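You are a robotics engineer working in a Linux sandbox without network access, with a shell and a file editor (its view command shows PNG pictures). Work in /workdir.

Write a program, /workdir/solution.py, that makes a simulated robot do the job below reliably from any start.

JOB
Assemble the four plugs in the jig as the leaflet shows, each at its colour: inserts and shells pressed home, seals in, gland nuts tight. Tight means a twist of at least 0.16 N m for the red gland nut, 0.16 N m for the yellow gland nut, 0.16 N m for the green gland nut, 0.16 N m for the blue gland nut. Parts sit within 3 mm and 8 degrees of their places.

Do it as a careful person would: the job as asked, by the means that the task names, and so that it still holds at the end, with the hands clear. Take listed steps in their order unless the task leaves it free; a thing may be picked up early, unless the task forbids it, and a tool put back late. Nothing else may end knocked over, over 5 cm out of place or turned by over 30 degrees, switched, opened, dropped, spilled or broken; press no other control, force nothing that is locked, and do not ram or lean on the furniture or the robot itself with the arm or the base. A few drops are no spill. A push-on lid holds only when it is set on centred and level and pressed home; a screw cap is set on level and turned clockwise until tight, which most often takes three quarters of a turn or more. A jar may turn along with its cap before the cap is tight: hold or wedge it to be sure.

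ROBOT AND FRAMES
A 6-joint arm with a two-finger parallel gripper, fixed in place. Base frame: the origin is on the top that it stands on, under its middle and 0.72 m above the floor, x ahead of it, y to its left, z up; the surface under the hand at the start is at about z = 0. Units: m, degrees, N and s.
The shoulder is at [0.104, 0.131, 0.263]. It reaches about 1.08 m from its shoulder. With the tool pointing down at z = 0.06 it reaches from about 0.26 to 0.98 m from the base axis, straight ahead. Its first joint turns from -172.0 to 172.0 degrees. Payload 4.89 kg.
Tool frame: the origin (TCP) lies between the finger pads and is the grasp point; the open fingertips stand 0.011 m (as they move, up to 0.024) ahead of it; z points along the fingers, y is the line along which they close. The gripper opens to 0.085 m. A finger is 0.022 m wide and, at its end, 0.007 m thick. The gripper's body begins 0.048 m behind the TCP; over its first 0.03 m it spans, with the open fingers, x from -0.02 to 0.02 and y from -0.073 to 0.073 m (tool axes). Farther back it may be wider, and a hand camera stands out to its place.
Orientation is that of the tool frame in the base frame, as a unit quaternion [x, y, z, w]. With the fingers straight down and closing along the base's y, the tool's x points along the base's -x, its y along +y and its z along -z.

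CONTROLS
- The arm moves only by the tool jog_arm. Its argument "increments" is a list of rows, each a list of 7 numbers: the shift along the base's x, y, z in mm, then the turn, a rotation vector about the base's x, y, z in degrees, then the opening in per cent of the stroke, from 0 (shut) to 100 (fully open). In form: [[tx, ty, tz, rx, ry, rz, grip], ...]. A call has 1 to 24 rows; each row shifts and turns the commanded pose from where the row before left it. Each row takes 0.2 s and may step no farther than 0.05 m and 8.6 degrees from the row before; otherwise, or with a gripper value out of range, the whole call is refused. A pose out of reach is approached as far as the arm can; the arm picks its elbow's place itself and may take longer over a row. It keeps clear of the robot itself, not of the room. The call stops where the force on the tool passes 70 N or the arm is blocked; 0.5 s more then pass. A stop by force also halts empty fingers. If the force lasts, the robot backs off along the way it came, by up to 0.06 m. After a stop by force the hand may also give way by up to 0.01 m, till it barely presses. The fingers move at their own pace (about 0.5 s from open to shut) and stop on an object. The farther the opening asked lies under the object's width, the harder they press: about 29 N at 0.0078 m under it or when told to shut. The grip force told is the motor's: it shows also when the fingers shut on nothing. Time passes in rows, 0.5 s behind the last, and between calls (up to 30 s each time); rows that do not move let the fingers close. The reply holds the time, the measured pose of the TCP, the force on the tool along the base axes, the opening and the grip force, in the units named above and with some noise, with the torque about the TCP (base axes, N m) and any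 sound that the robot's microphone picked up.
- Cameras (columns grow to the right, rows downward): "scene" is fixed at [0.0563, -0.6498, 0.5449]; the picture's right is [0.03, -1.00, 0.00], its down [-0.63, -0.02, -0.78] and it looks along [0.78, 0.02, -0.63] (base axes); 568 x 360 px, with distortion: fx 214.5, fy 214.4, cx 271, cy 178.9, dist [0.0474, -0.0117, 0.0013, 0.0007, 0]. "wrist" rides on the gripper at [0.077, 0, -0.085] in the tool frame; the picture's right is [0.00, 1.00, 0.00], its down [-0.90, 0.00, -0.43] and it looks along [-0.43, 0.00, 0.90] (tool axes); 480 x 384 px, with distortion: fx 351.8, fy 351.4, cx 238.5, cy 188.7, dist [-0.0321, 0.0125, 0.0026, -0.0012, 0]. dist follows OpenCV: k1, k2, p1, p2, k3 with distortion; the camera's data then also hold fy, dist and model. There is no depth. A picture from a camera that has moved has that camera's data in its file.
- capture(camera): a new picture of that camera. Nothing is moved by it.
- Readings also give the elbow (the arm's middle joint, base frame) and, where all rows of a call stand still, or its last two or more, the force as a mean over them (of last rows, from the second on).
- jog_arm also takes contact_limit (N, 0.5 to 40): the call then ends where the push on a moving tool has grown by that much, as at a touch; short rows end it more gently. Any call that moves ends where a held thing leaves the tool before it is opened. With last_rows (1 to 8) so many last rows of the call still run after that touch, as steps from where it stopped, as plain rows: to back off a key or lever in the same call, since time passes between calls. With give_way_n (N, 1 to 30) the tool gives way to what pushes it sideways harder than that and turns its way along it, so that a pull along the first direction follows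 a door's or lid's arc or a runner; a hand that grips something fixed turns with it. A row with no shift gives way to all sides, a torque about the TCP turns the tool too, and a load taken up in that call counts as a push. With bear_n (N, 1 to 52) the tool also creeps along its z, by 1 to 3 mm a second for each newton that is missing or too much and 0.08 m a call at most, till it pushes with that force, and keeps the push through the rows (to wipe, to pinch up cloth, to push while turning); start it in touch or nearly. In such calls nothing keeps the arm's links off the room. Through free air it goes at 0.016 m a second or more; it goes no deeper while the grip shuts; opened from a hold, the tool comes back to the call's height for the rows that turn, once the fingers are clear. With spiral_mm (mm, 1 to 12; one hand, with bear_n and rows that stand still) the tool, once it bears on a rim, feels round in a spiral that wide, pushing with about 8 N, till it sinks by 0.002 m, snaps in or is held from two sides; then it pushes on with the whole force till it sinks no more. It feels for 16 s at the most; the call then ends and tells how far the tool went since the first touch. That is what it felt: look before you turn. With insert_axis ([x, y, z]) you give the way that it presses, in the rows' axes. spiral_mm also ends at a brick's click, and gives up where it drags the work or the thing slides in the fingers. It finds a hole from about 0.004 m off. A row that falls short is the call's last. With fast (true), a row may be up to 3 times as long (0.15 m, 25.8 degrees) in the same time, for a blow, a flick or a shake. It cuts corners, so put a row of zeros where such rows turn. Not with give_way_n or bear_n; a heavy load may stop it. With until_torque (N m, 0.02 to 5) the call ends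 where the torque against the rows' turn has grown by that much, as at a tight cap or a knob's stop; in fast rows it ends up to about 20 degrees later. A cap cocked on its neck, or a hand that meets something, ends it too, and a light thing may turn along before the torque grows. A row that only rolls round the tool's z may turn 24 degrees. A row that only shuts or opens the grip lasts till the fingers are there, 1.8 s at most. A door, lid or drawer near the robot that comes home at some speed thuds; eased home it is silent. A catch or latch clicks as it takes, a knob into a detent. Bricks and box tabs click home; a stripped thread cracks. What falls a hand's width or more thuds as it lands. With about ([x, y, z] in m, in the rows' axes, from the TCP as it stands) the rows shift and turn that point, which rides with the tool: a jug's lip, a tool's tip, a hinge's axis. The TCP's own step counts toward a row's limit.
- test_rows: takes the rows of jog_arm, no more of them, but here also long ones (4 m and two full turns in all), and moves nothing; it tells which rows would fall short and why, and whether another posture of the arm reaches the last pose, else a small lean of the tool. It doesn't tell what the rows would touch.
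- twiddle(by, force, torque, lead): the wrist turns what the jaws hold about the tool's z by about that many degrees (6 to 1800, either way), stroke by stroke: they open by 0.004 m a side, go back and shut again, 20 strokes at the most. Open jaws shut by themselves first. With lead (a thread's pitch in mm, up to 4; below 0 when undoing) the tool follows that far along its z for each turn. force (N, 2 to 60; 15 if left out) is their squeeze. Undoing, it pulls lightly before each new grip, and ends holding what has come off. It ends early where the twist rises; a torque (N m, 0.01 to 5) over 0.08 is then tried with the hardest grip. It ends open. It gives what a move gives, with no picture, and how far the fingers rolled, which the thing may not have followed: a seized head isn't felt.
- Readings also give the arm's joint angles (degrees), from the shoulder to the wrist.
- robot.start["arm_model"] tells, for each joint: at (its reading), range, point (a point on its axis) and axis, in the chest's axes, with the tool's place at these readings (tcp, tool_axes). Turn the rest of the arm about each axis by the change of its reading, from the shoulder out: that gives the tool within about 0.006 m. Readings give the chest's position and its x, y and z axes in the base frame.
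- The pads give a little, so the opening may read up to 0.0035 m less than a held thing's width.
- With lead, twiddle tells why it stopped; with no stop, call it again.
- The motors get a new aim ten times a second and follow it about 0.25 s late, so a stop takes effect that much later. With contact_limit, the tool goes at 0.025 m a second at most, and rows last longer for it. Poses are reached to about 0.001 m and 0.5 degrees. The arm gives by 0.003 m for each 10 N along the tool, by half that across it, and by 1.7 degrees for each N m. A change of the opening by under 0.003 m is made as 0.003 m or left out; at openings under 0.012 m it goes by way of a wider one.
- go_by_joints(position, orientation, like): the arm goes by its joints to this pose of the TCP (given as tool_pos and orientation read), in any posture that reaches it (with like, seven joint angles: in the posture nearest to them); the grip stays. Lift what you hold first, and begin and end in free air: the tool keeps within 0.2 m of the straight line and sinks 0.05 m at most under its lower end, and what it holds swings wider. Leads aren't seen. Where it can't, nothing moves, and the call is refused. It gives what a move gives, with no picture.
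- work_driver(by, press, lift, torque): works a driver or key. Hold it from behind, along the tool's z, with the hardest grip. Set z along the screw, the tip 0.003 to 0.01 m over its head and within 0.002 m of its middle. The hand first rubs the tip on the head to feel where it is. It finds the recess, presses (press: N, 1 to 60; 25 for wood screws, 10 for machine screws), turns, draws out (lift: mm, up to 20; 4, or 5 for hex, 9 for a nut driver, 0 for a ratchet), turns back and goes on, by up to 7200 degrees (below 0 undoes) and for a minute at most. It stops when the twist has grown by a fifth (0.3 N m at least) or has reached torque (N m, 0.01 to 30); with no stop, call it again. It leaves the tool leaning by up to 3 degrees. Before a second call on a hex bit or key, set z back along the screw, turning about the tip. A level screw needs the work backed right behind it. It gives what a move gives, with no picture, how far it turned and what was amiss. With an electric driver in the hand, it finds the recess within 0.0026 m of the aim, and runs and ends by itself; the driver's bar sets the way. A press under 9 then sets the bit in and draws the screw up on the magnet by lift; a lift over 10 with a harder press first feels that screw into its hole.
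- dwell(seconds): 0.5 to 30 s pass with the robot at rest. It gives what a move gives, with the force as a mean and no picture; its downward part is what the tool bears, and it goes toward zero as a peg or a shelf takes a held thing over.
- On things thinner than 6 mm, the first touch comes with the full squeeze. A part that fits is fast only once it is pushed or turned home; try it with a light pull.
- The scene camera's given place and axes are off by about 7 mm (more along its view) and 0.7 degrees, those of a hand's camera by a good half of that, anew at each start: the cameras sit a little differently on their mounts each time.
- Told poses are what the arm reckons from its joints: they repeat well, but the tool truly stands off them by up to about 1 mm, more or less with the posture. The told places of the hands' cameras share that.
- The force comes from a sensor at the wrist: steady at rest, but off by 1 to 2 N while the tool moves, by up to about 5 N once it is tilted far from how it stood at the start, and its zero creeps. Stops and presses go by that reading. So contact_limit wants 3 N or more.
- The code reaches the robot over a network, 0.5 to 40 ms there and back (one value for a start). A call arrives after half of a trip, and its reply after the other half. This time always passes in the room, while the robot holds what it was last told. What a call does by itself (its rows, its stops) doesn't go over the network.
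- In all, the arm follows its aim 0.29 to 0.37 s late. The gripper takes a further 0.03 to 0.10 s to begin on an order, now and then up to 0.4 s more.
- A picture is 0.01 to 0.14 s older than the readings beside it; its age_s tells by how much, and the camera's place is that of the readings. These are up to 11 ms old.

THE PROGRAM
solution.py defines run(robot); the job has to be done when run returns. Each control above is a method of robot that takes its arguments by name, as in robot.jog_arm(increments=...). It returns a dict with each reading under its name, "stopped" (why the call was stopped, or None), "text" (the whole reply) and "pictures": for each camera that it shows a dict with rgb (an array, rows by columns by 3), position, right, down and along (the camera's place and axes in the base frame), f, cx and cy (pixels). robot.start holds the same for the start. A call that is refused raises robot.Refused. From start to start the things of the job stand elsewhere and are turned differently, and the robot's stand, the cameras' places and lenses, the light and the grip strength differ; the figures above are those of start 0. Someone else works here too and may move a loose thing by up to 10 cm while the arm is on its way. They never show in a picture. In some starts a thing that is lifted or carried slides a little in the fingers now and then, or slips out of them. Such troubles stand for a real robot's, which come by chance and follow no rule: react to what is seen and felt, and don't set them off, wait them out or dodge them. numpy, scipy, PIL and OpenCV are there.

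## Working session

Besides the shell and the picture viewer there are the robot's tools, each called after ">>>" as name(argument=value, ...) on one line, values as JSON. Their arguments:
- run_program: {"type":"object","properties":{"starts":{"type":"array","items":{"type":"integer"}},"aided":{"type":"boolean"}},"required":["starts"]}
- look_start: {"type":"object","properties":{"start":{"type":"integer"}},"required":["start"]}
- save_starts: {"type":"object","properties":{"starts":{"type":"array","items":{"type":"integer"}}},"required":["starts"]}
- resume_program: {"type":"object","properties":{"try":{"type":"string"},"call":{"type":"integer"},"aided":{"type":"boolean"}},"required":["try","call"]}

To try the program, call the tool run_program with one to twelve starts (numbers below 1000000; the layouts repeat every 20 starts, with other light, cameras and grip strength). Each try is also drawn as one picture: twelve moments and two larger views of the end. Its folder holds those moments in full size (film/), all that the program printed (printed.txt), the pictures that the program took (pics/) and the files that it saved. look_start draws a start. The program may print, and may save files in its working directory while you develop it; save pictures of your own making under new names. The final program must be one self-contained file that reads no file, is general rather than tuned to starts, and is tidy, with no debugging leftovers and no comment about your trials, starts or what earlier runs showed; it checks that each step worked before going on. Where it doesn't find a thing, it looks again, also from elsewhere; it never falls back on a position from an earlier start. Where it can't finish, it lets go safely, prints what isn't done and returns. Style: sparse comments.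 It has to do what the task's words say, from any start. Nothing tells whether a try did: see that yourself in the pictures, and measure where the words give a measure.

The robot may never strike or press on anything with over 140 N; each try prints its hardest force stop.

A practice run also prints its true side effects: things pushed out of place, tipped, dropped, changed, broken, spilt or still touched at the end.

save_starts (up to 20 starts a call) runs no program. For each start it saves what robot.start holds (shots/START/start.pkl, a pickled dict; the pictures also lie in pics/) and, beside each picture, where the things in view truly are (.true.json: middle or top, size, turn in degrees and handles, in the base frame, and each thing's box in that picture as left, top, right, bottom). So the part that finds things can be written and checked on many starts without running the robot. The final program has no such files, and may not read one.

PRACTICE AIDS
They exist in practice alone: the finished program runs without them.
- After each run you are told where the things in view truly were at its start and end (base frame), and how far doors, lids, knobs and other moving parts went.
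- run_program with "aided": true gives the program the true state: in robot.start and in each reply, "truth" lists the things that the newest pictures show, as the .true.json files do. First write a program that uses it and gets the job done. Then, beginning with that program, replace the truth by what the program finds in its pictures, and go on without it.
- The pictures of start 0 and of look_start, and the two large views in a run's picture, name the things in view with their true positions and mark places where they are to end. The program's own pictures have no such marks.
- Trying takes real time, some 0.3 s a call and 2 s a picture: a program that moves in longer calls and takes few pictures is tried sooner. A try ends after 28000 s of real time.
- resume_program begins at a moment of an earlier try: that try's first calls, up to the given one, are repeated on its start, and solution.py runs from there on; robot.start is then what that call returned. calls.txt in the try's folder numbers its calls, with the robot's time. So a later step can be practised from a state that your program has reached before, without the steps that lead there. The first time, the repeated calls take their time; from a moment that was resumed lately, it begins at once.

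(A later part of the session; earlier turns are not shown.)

```bash
cd /workdir; ls; wc -l src/*.py; cat build.sh
```

```text
__pycache__
base.py
build.sh
dev.py
dev_main.py
ed.py
exp.py
lg.sh
lib.py
off.py
par.sh
pics
runs
shots
solution.py
src
start0
tmp
  103 src/10_head.py
  113 src/15_hand.py
   98 src/20_view.py
   98 src/30_jig.py
  113 src/40_parts.py
  235 src/45_fit.py
  150 src/50_bench.py
  202 src/60_arm.py
  104 src/70_stock.py
  120 src/75_grasp.py
  357 src/80_handling.py
  183 src/90_job.py
 1876 total
#!/bin/bash
# concatenates the sources; with no argument into lib.py (for offline work), with "final" into solution.py
cd /workdir
cat src/*.py > lib.py
if [ "$1" = final ]; then cp lib.py solution.py; fi
```

```bash
cd /workdir; cat src/80_handling.py
```

```text
# ---------------------------------------------------------------- handling one part

STIFFNESS = 2.7
SAFE_HEIGHT = 55.0
FULL_SQUEEZE = 9.0
# Above its place on the plug: where a part begins to enter, and how far short of it it may stop.
ENTRY = {INSERT: 19.0, SHELL: 22.0, SEAL: 7.5, NUT: 18.3}
SLACK = {INSERT: 4.0, SHELL: 4.0, SEAL: 2.5, NUT: 3.0}
SEARCH = np.r_[[np.zeros(3)], 1.5 * RADIALS[::6], 2.5 * RADIALS[3::6]]


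class Handler:
    """Picks a part up, carries it, and sets it down or fits it."""

    def __init__(self, stock):
        self.stock, self.pilot = stock, stock.pilot
        self.arm, self.bench = stock.pilot.arm, stock.bench
        self.width, self.contact = 0.0, np.zeros(3)
        self.full_grip = 30.0

    def way_out(self, tool, part, gap, height):
        """The pose above a grasp from which the hand comes in and to which it takes the part; None if there is no room."""
        lowest = tool.to_world(hand_points(gap))[:, 2].min()
        points = np.r_[hand_points(gap), tool.to_local(part.hull()[::4] + 3 * UP)]
        upward = unit(UP - tool.R[:, 1] * tool.R[2, 1])
        for way in (upward, unit(upward - tool.axis), -tool.axis):
            above = tool.shifted(way * max(height - lowest, 25) / way[2])
            R, p = stack(straight(tool, above, 6))
            if self.bench.room(R, p, hand_points(gap), part).min() > 1 and from_plate(points @ tool.R.T + p[:, None]).min() > 2:
                return above
        return None

    def opening_for(self, tool, part, width):
        room = self.bench.room(tool.R, tool.p, hand_points(width + FINGER_PLAY), part)
        return width + FINGER_PLAY + 2 * np.clip(room - 3, 0, 3)

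    def reach(self, part, planner):
        """Brings the open hand over a part; returns the grasp, or None if there is no room for one."""
        arm, pilot = self.arm, self.pilot
        for tool, self.width, self.contact in planner.picks(arm.aim):
            gap = self.opening_for(tool, part, self.width)
            above = self.way_out(tool, part, gap, max(SAFE_HEIGHT, part.hull()[:, 2].max() + 10))
            if above and pilot.go(above, gap) and arm.can_follow(straight(above, tool, 10)):
                return tool
        return None

    def nudge(self, part):
        """Pushes or rolls a part that cannot be gripped towards free room."""
        arm, hull, options = self.arm, part.hull(), []
        middle, low = part.pose.to_world(part.shape.middle) * [1, 1, 0], hull[:, 2].min()
        body = np.c_[hull[::3, :2], np.maximum(hull[::3, 2], low + 5)]
        for way, spin, rolling in itertools.product(RADIALS, (0, 90, 180, 270), (False, True)):
            if rolling and (abs(way @ part.pose.axis) > 0.4 or abs(part.pose.axis[2]) > 0.5):
                continue
            behind = ((middle - hull) @ way).max() + 14
            tip = middle + hull[:, 2].max() * UP if rolling else middle - behind * way + (low + 5) * UP
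            start = Pose(rot_z(bearing(way) + spin) @ TOOL_DOWN, tip + fingertip(0) * UP)
            room = self.bench.room(*stack([start.shifted(way * t) for t in (0, 15, 30, 45)]), hand_points(0), part).min()
            ahead = self.bench.clearance(body + way * np.array([8, 20, 35])[:, None, None], part).min()
            gain = self.bench.clearance(middle + way * (20 if rolling else 35) + np.outer([low + 5, 45, 80], UP), part).clip(0, 60).mean()
            if room > 1 and ahead > -0.7:
                options.append((gain + min(room, 6) - effort(arm.aim, start.R, start.p), start, way, rolling))
        for _, start, way, rolling in sorted(options, key=first, reverse=True)[:8]:
            above = start.shifted(max(115 - start.p[2], 25) * UP)
            if self.pilot.go(above, 0.0) and arm.can_follow([start, start.shifted(45 * way)]):
                arm.line(start.shifted(-3 * rolling * UP), 10, contact_limit=4)
                arm.line(arm.aim.shifted((26 if rolling else 42) * way - 0.5 * rolling * UP), 5, contact_limit=10)
                arm.lift(above.p[2] - arm.aim.p[2], 15)
                self.stock.put(part, part.pose.shifted((15 if rolling else 36) * way))
                return

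    def pick(self, part, tool):
        arm, pilot = self.arm, self.pilot
        above, gap = arm.aim, arm.asked_gap
        if not arm.line(tool, 10, contact_limit=6):
            arm.line(above, 15)
            raise Trouble(f"the fingers met something on the way to the {part}")
        arm.set_gap(self.width - FULL_SQUEEZE)
        if not self.is_holding():
            arm.set_gap(gap)
            arm.line(above, 15)
            raise Trouble(f"the fingers did not close on the {part}")
        if part.shape is not SEAL:
            self.full_grip = arm.reply["grasp_force"]
        in_hand = arm.pose.inverse() @ part.pose
        square = from_rotvec(np.degrees(np.cross(in_hand.axis, unit(in_hand.axis * [1, 0, 1]))))
        pilot.held, pilot.in_hand = part, Pose(square @ in_hand.R, (self.contact + square @ (in_hand.p - self.contact)) * [1, 0, 1])
        self.bench.carved[self.bench.round_about(part)] = 0
        self.stock.put(part, None)
        if not arm.line(above, 12):
            raise Trouble(f"could not lift the {part}")

    def is_holding(self):
        return self.width - 3 < self.arm.gap < self.width + 2 and self.arm.reply["grasp_force"] > 8

    def check_hold(self):
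        """Looks at the part in the fingers; tells how far it has slid."""
        part, before = self.pilot.held, self.pilot.in_hand
        if not self.is_holding():
            raise Trouble(f"the {part} slipped out")
        view = self.arm.picture(mask_fingers=False)
        tool, shape = view.tool, part.shape

        def fitted(pose, freedom):
            pose = fit_edges(shape, pose, [view], freedom, tool.R, 1.0)
            if shape is INSERT:
                pose = fit_edges(shape, pose, [view], [0, 0, 0, 0, 0, 4], pose.R, 1.0, shape.solids[1:])
            return likeness(shape, part.colour, pose, [view]), pose

        results = [fitted(tool @ before, [0.3, 0.15, 0.5, 0, 0.5, 0])]
        if results[0][0] < SURE or np.linalg.norm(tool.to_local(results[0][1].p) - before.p) > 0.8:
            # One picture cannot tell the depth of so small a thing as the seal, so that is only followed along the fingers.
            play = float(shape is not SEAL)
            shifts = grid(np.arange(-6, 7) * play, [0], np.arange(-8, 11)) @ tool.R.T
            for swing_by in np.unique(np.array([0, -8, 8, -16, 16, -26, 26]) * play):
                R = rot_y(swing_by)
                pose = tool @ Pose(R @ before.R, self.contact + R @ (before.p - self.contact))
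                quality, pose = fitted(slide(shape, part.colour, pose, [view], shifts), [2 * play, 0.15, 3, 0, 5 * play, 0])
                results.append((quality - 0.03, pose))
        quality, pose = max(results, key=first)
        if quality < (0.3 if shape is SEAL else 0.45):
            raise Trouble(f"cannot tell how the {part} sits in the fingers")
        self.pilot.in_hand = tool.inverse() @ pose
        return np.abs(self.pilot.in_hand.to_world(shape.hull) - before.to_world(shape.hull)).max()

    def carry(self, planner):
        """Brings the part over its next place; returns that place and whether it is the station."""
        arm, pilot, part = self.arm, self.pilot, self.pilot.held
        self.check_hold()
        for _ in range(4):
            for place, is_home in planner.puts(arm.aim, pilot.in_hand, self.width):
                tool = self.tool_for(place)
                drop = place.to_world(part.shape.hull)[:, 2].min()
                above = tool.shifted((ENTRY[part.shape] + 12 if is_home else SAFE_HEIGHT - drop) * UP)
                if pilot.go(above) and arm.can_follow(straight(above, tool, 10)):
                    break
            else:
                raise Trouble(f"found no place for the {part}")
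            if self.check_hold() < 2:
                return place, is_home
        raise Trouble(f"the {part} keeps sliding in the fingers")

    def tool_for(self, place):
        """The tool's pose that puts the held part there; nearly upright counts as upright."""
        tool = place @ self.pilot.in_hand.inverse()
        if slant(-tool.axis) < 1.5:
            R = rot_z(bearing(tool.R[:, 1]) - 90) @ TOOL_DOWN
            tool = Pose(R, place.p - R @ self.pilot.in_hand.p)
        return tool

    def let_go(self, lift):
        arm, pilot, part = self.arm, self.pilot, self.pilot.held
        pose = arm.pose @ pilot.in_hand
        arm.set_gap(self.opening_for(arm.aim, part, self.width))
        pilot.held = None
        self.stock.put(part, pose)
        arm.line(arm.aim.shifted(lift * unit(UP - arm.aim.R[:, 1] * arm.aim.R[2, 1])), 15)

    def set_down(self, place):
        arm = self.arm
        tool = self.tool_for(place)
        if arm.line(tool.shifted(12 * UP), 10, contact_limit=6):
            arm.line(tool.shifted(-3 * UP), 2, contact_limit=3)
        self.let_go(SAFE_HEIGHT)

    def put_away(self):
        """Sets the held part down on a free spot, however it sits in the fingers."""
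        arm, pilot = self.arm, self.pilot
        spot, points = self.bench.work_spot(pilot.held), pilot.outline(arm.gap)
        for R in [arm.aim.R, *(rot_z(np.arange(0, 360, 90)) @ TOOL_DOWN)]:
            lowest = (points @ R.T)[:, 2].min()
            if pilot.go(Pose(R, spot - R @ pilot.in_hand.p * [1, 1, 0] + (30 - lowest) * UP)):
                break
        arm.lift(-5 - arm.aim.to_world(points)[:, 2].min(), 10, contact_limit=4)
        self.let_go(SAFE_HEIGHT)

    def give_way(self, rest, push, pivot=None):
        """One step towards bearing down with this force and none sideways; with a pivot, none about that either."""
        arm = self.arm
        aim, load = arm.aim, arm.load - rest
        side = np.linalg.norm(load[:2])
        down = np.clip((push - load[2]) / STIFFNESS, -2, 2.2 * ramp(side - 0.3 * load[2], 5, 1.5))
        aim = aim.shifted(np.r_[unit(load[:2]) * min(side / 4, 0.6) * ramp(side, 0.5, 1), -down])
        if pivot is not None:
            twist = load[3] - np.cross(pivot - aim.p, load[:3])[2] / 1000
            R = rot_z(0.6 * np.sign(twist) * ramp(abs(twist), 0.025, 0.08))
            aim = Pose(R @ aim.R, pivot + R @ (aim.p - pivot))
        return arm.follow([aim])

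    def push(self, rest, force):
        """Presses straight down till a snap is heard, the force is reached or the fingers slide; then eases off."""
        arm = self.arm
        start, height, snaps = arm.aim, arm.pose.p[2], arm.snaps
        for _ in range(14):
            if (arm.snaps > snaps and not arm.popped) or (arm.load - rest)[2] > force or arm.pose.p[2] < height - 4:
                break
            self.give_way(rest, force + 2)
        arm.follow([Pose(start.R, np.r_[start.p[:2], arm.aim.p[2] + max((arm.load - rest)[2] - 1, 0) / STIFFNESS])] * 2)

    def feed(self, rest, floor):
        """Works the held part down till it stalls; tells whether that is at this height of the tool."""
        arm, shape = self.arm, self.pilot.held.shape
        lowest, stalled = arm.pose.p[2], 0
        while self.is_holding() and lowest > floor - 1.5 and stalled < (2 if lowest < floor + SLACK[shape] else 8):
            self.give_way(rest, 4 if shape is NUT else 7, (arm.aim @ self.pilot.in_hand).p if shape is INSERT else None)
            lowest, stalled = (arm.pose.p[2], 0) if arm.pose.p[2] < lowest - 0.3 else (lowest, stalled + 1)
        return lowest < floor + SLACK[shape]

    def fit(self, place):
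        """Lowers the held part onto its plug, and pushes it home where the grasp allows."""
        arm, part = self.arm, self.pilot.held
        shape, tool = part.shape, self.tool_for(place)
        foot = self.pilot.in_hand.to_world(-shape.half_height * UP)
        entry = ENTRY[shape] - (place.p[2] - self.bench.jig.p[2] - HOME_HEIGHT[shape])
        for offset in SEARCH:
            arm.line(tool.shifted(offset + (entry + 9) * UP), 10)
            for height in (6.5, 4.5, 3):
                arm.steer(foot, tool.to_world(foot) + offset + (entry + height) * UP)
            rest = arm.load
            arm.lift(-entry - 3, 3, contact_limit=4)
            if self.feed(rest, tool.p[2]) or not self.is_holding():
                break
            arm.lift(tool.p[2] + entry + 3 - arm.pose.p[2], 4)
        else:
            arm.lift(10)
            raise Trouble(f"the {part} does not go in")
        if self.is_holding():
            firm = shape is SHELL or (shape is INSERT and slant(-tool.axis) < 25 and self.width < INSERT.width - 2)
            self.push(rest, 26 if firm else 0)

    def press(self, part, force):
        """Presses on a part with the shut fingertips; tells how far its top then stands above its place."""
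        arm = self.arm
        spins = bearing(self.bench.jig.R[:, 0]) + np.arange(0, 360, 180 if part.shape is INSERT else 30)
        R = rot_z(spins) @ TOOL_DOWN
        touch = part.centre + (part.shape.half_height + fingertip(0)) * UP
        if not any(self.pilot.go(Pose(R[i], touch + 25 * UP), 0.0) for i in np.argsort(effort(arm.aim, R, touch))):
            raise Trouble(f"found no way to press the {part}")
        arm.set_gap(0.0)
        rest, above = arm.load, arm.aim
        if not arm.lift(-30, 3, contact_limit=4):
            self.push(rest, force if arm.pose.p[2] < touch[2] + 10 else 8)
        height = arm.pose.p[2] - touch[2] + 0.8
        arm.line(above, 15)
        return height


# ---------------------------------------------------------------- screwing a nut on

PITCH, STROKE = 2.0, 165.0
NUT_GAP, SHELL_GAP, RUNNING_GRIP = 38.0, 48.0, 19.0
SEATED, TIGHT, WANTED_TWIST = 0.1, 0.19, 0.28


class Wrench:
    """Turns a nut that sits on its plug, in strokes of the last joint."""

    def __init__(self, handler, nut):
        self.handler, self.arm, self.nut = handler, handler.arm, nut
        self.rest = self.arm.load
        self.axis = nut.centre[:2]

    def come_in(self):
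        arm = self.arm
        p = self.nut.centre + (fingertip(NUT.width) - 5) * UP
        if not self.handler.pilot.go(Pose(rolled(-UP, p, -STROKE), p + 28 * UP), NUT_GAP):
            raise Trouble(f"found no way to the {self.nut}")
        if not arm.lift(-28, 10, contact_limit=5):
            raise Trouble(f"the fingers met something on the way to the {self.nut}")

    def grip(self, force):
        self.arm.set_gap(NUT.width - 7.8 * min(force / self.handler.full_grip, 1.1))
        if abs(self.arm.gap - NUT.width) > 2.5:
            raise Trouble(f"the fingers did not close on the {self.nut}")

    def take_hold(self):
        arm = self.arm
        for _ in range(2):
            arm.steer(np.zeros(3), np.r_[self.axis, arm.pose.p[2]])
        self.rest = arm.load
        self.grip(RUNNING_GRIP)

    def roll(self, degrees, pitch, **options):
        start = self.arm.aim
        angles = np.linspace(0, degrees, int(np.ceil(abs(degrees) / 20)) + 1)[1:]
        return self.arm.follow([Pose(start.R @ rot_z(angle), start.p - pitch * angle / 360 * UP) for angle in angles], **options)

    def swing_back(self, to):
        self.arm.set_gap(NUT_GAP)
        self.roll(to - self.arm.roll, 0)
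        self.take_hold()

    def reseat(self):
        """Takes the plug by its shell and pushes it back home."""
        arm, back = self.arm, self.arm.aim
        arm.set_gap(SHELL_GAP)
        level = self.handler.bench.jig.p[2] + HOME_HEIGHT[SHELL] - 8 + fingertip(SHELL.width)
        if arm.line(Pose(back.R, np.r_[back.p[:2], level]), 10, contact_limit=5):
            rest = arm.load
            arm.set_gap(SHELL.width - FULL_SQUEEZE)
            self.handler.push(rest, 26)
            arm.popped = 0
            arm.set_gap(SHELL_GAP)
        arm.line(back, 10)

    def relax(self):
        """Eases the load on the plug, and sees to it if it has popped."""
        if self.arm.popped:
            self.reseat()
            self.take_hold()
        for _ in range(3):
            load = self.arm.load - self.rest
            if np.linalg.norm(load[:2]) > 2 or not -1 < load[2] < 4:
                self.handler.give_way(self.rest, 1)

    @property
    def twist(self):
        return (self.arm.load - self.rest)[3]

    def run_down(self):
        """Turns till the twist rises; tells whether it did."""
        arm = self.arm
        self.take_hold()
        for _ in range(6):
            places = []
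            for _ in range(3):
                self.relax()
                places.append(arm.pose.p[:2])
                if not self.roll(2 * STROKE / 3, PITCH, until_torque=SEATED) or self.twist > SEATED:
                    return True
            self.axis = np.mean(places, 0)
            self.swing_back(-STROKE)
        return False

    def wring(self):
        """Twists the seated nut with a firm grip; returns the twist reached."""
        if self.arm.roll > STROKE - 80:
            self.swing_back(0)
        self.relax()
        self.grip(34)
        twists = [0.0]
        while max(twists) < WANTED_TWIST and self.arm.roll < STROKE and len(twists) < 40 and sum(twist > TIGHT for twist in twists) < 8:
            self.roll(4 if max(twists) < 0.12 else 2, PITCH)
            twists.append(self.twist)
        return max(twists)

    def tighten(self, in_doubt):
        """Returns the twist reached. Where it is in doubt that the shell is home, that is seen to first."""
        self.come_in()
        if in_doubt or self.arm.popped:
            self.reseat()
        twist = self.wring() if self.run_down() else 0.0
        self.arm.set_gap(NUT_GAP)
        self.arm.lift(28, 10)
        return twist
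```

```bash
cd /workdir; cat src/90_job.py; cat src/10_head.py
```

```text
# ---------------------------------------------------------------- the job

STEPS = (INSERT, SHELL, SEAL, NUT)


class Job:
    def __init__(self, robot):
        self.robot = robot
        self.arm = Arm(robot)
        self.pilot = self.bench = self.stock = self.handler = None
        self.stations = {}
        self.done = {colour: 0 for colour in COLOURS}
        self.mishaps = (Trouble, robot.Refused, ValueError, cv2.error)

    def jig_guesses(self):
        for _ in range(2):
            scene = self.robot.capture(camera="scene")["pictures"]["scene"]
            for view in (View(scene, told_camera(scene)), None):
                for _, jig in spot_jig(view or self.arm.picture(), (250, -100), 850, 6)[:2]:
                    yield jig

    def measure_jig(self, jig):
        """Looks at the jig from all round; that also tells how the hand's camera truly sits."""
        arm = self.arm
        self.pilot = Pilot(arm, Bench(jig))
        here = jig.to_local(arm.aim.p)
        if here[1] > 40:
            arm.line(Pose(arm.aim.R, jig.to_world([0.6 * here[0], 40, here[2]])))
        view = self.pilot.look(jig.p, 330, azimuth=bearing(jig.R[:, 1]))
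        found = spot_jig(view, jig.p, 300, 3) if view else []
        if not found:
            raise Trouble("the jig is not there")
        jig = self.pilot.bench.jig = found[0][1]
        arm.bench_tint = view.bench_tint
        views, heading = [view], bearing(-arm.aim.R[:, 0]) + arm.roll
        for roll, slant_wanted in [(-135, 22), (-80, 42), (-45, 22), (45, 22), (90, 42), (135, 22)][::-1 if arm.roll > 0 else 1]:
            views += filter(None, [self.pilot.look(jig.p, 270, slant_wanted, heading - roll)])
        jig, arm.mount = calibrate(views, jig, arm.mount)
        return jig, views

    def get_ready(self):
        for guess in self.jig_guesses():
            try:
                jig, views = self.measure_jig(guess)
                break
            except self.mishaps as trouble:
                print(f"Looking for the jig again: {trouble}.")
        else:
            raise Trouble("the jig was not found")
        self.bench = self.pilot.bench = Bench(jig)
        self.bench.carve(views)
        self.stations = {colour: jig @ Pose(np.eye(3), [STATIONS[i], 0, 0]) for colour, i in station_colours(views, jig).items()}
        self.stock = Stock(self.pilot)
        self.handler = Handler(self.stock)
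        self.attempt(self.stock.take, views)

    def count_as_on(self, part, colour, R):
        part.station = colour
        self.stock.put(part, Pose(R, self.stations[colour].p + HOME_HEIGHT[part.shape] * UP))

    def choose(self, shape, colour):
        """The part that goes on a plug next, or is on it already."""
        stock = self.stock
        fitting = [part for part in stock.parts if part.shape is shape and part.colour in (colour, "black") and part.station in (None, colour)]
        if set(stock.missing()) - stock.unfound or all(part.pose is None for part in fitting):
            stock.take()
        found = [part for part in fitting if part.pose is not None]
        if not found:
            # It may have slipped onto its plug; whether it has is felt next.
            self.count_as_on(fitting[0], colour, self.stations[colour].R)
            return fitting[0]
        return min(found, key=lambda part: (part.station is None, part.tries, np.linalg.norm(part.centre - self.stations[colour].p)))

    def move_on(self, part, colour):
        """Takes a part one stage nearer to its plug; tells whether it snapped home there."""
        handler = self.handler
        self.stock.locate(part)
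        planner = Planner(self.bench, part, self.stations[colour])
        grasp = handler.reach(part, planner)
        if grasp is None:
            handler.nudge(part)
            raise Trouble(f"there was no room to take the {part}")
        if self.stock.has_moved(part, self.arm.picture()):
            raise Trouble(f"the {part} has moved")
        handler.pick(part, grasp)
        place, is_home = handler.carry(planner)
        if not is_home:
            part.rests.append(place)
            handler.set_down(place)
            return False
        snaps = self.arm.snaps
        handler.fit(place)
        handler.let_go(ENTRY[part.shape] + 15)
        self.count_as_on(part, colour, place.R)
        return self.arm.snaps == snaps + 1 and not self.arm.popped and part.shape in (INSERT, SHELL)

    def feel(self, part, force, highest):
        """Presses on a part of a plug; returns how far above its place it stands."""
        height = self.handler.press(part, force)
        if not -2.5 < height < highest:
            part.station = None
            self.stock.put(part, None)
            raise Trouble(f"the {part} does not sit on its plug")
        return height

    def take_off(self, part, height):
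        """Lifts a part that sits askew off its plug, for a fresh start."""
        self.stock.put(part, part.pose.shifted(height * UP))
        planner, part.station = Planner(self.bench, part, self.stations[part.station]), None
        grasp = self.handler.reach(part, planner)
        if grasp is not None:
            self.handler.pick(part, grasp)

    def fasten(self, nut):
        arm, height, home, in_doubt = self.arm, RISES[NUT][0], nut.pose, False
        for _ in range(5):
            self.stock.put(nut, home.shifted(height * UP))
            twist = self.attempt(Wrench(self.handler, nut).tighten, in_doubt) or 0.0
            self.stock.put(nut, home)
            snaps = arm.snaps
            height = self.feel(nut, 32 if twist > TIGHT else 8, 11)
            in_doubt = twist <= TIGHT or height > 1.4
            if not in_doubt and arm.snaps == snaps and not arm.popped:
                return
        raise Trouble(f"the {nut} does not come tight")

    def install(self, shape, colour):
        part, snapped = self.choose(shape, colour), False
        part.tries += 1
        for _ in range(5):
            if part.station is None:
                snapped = self.move_on(part, colour)
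        if part.station is None:
            raise Trouble(f"could not turn the {part} upright")
        if shape is NUT:
            self.fasten(part)
        elif not snapped:
            height = self.feel(part, 12 if shape is SEAL else 32, 25)
            if height > 1.5:
                self.take_off(part, height)
                raise Trouble(f"the {part} did not go home")
        self.done[colour] += 1

    def attempt(self, step, *arguments):
        try:
            return step(*arguments)
        except self.mishaps as trouble:
            print(f"Trouble: {trouble}.")
            self.recover()
            return None

    def recover(self):
        """Gets the hand empty and into free air."""
        arm, pilot = self.arm, self.pilot
        for _ in range(3):
            if pilot.held and self.handler.is_holding():
                arm.lift(15, 10, contact_limit=10)
                with contextlib.suppress(*self.mishaps):
                    self.handler.put_away()
        pilot.held = None
        arm.set_gap(min(arm.gap + 8, FULL_GAP))
        lowest = arm.aim.to_world(hand_points(arm.gap))[:, 2].min()
        arm.lift(max(110 - lowest, 1), 10, contact_limit=12)

    def assemble(self):
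        self.get_ready()
        for stage, shape in enumerate(STEPS):
            for colour in list(np.repeat(COLOURS, 2)) * 4:
                if self.done[colour] == stage:
                    self.attempt(self.install, shape, colour)
        self.arm.lift(60, 10, contact_limit=12)


def run(robot):
    job = Job(robot)
    try:
        job.assemble()
    except job.mishaps as trouble:
        print(f"Stopped: {trouble}.")
    for colour, count in job.done.items():
        print(f"{colour} plug:", "not done: " + ", ".join(shape.name for shape in STEPS[count:]) if count < len(STEPS) else "assembled")
"""Assembles four plugs in their jig: inserts, shells, seals, gland nuts. Lengths are in mm."""
import contextlib
import copy
import itertools
import re

import cv2
import numpy as np
from scipy import ndimage
from scipy.optimize import least_squares
from scipy.spatial.transform import Rotation

COLOURS = ("red", "yellow", "green", "blue")
UP = np.array([0.0, 0.0, 1.0])
TOOL_DOWN = np.diag([-1.0, 1.0, -1.0])

JIG_HALF = (148.0, 35.5)
JIG_HEIGHT = 26.0
STATIONS = (-111.0, -37.0, 37.0, 111.0)
PATCH_Y, PATCH_HALF = -29.4, (17.0, 5.5)
PIN_X = 9.5
BLOCK_HALF, BLOCK_HEIGHT = 62.0, 24.0
LEAFLET_HALF, LEAFLET_HEIGHT, LEAFLET_SLOPE = 210.0, 275.0, 2.0


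class Trouble(Exception):
    """A step did not work out."""


def turn(axis, degrees):
    """Rotation matrices about an axis; broadcasts over the angles."""
    axis = np.asarray(axis, float)
    vec = np.radians(np.asarray(degrees, float))[..., None] * axis / np.linalg.norm(axis, axis=-1, keepdims=True)
    return Rotation.from_rotvec(vec.reshape(-1, 3)).as_matrix().reshape(vec.shape[:-1] + (3, 3))


def rot_z(degrees):
    return turn(UP, degrees)


def rot_y(degrees):
    return turn([0, 1, 0], degrees)


def from_rotvec(degrees):
    return Rotation.from_rotvec(degrees, degrees=True).as_matrix()


def to_rotvec(R):
    return Rotation.from_matrix(R).as_rotvec(degrees=True)


def unit(v):
    return v / np.maximum(np.linalg.norm(v, axis=-1, keepdims=True), 1e-9)


def wrap(degrees, period=360.0):
    return (degrees + period / 2) % period - period / 2


def bearing(v):
    return np.degrees(np.arctan2(v[..., 1], v[..., 0]))


def slant(v):
    """Angle between a direction and the vertical."""
    return np.degrees(np.arccos(np.clip(v[..., 2], -1, 1)))


def ramp(x, zero, one):
    return np.clip((x - zero) / (one - zero), 0, 1)


def first(item):
    return item[0]


def grid(*axes):
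    return np.stack(np.meshgrid(*axes, indexing="ij"), -1).reshape(-1, len(axes)).astype(float)


class Pose:
    def __init__(self, R, p):
        self.R, self.p = np.asarray(R, float), np.asarray(p, float)

    def __matmul__(self, other):
        return Pose(self.R @ other.R, self.R @ other.p + self.p)

    def inverse(self):
        return Pose(self.R.T, -self.R.T @ self.p)

    def to_world(self, points):
        return np.asarray(points, float) @ self.R.T + self.p

    def to_local(self, points):
        return (np.asarray(points, float) - self.p) @ self.R

    def shifted(self, by):
        return Pose(self.R, self.p + by)

    @property
    def axis(self):
        return self.R[:, 2]
```

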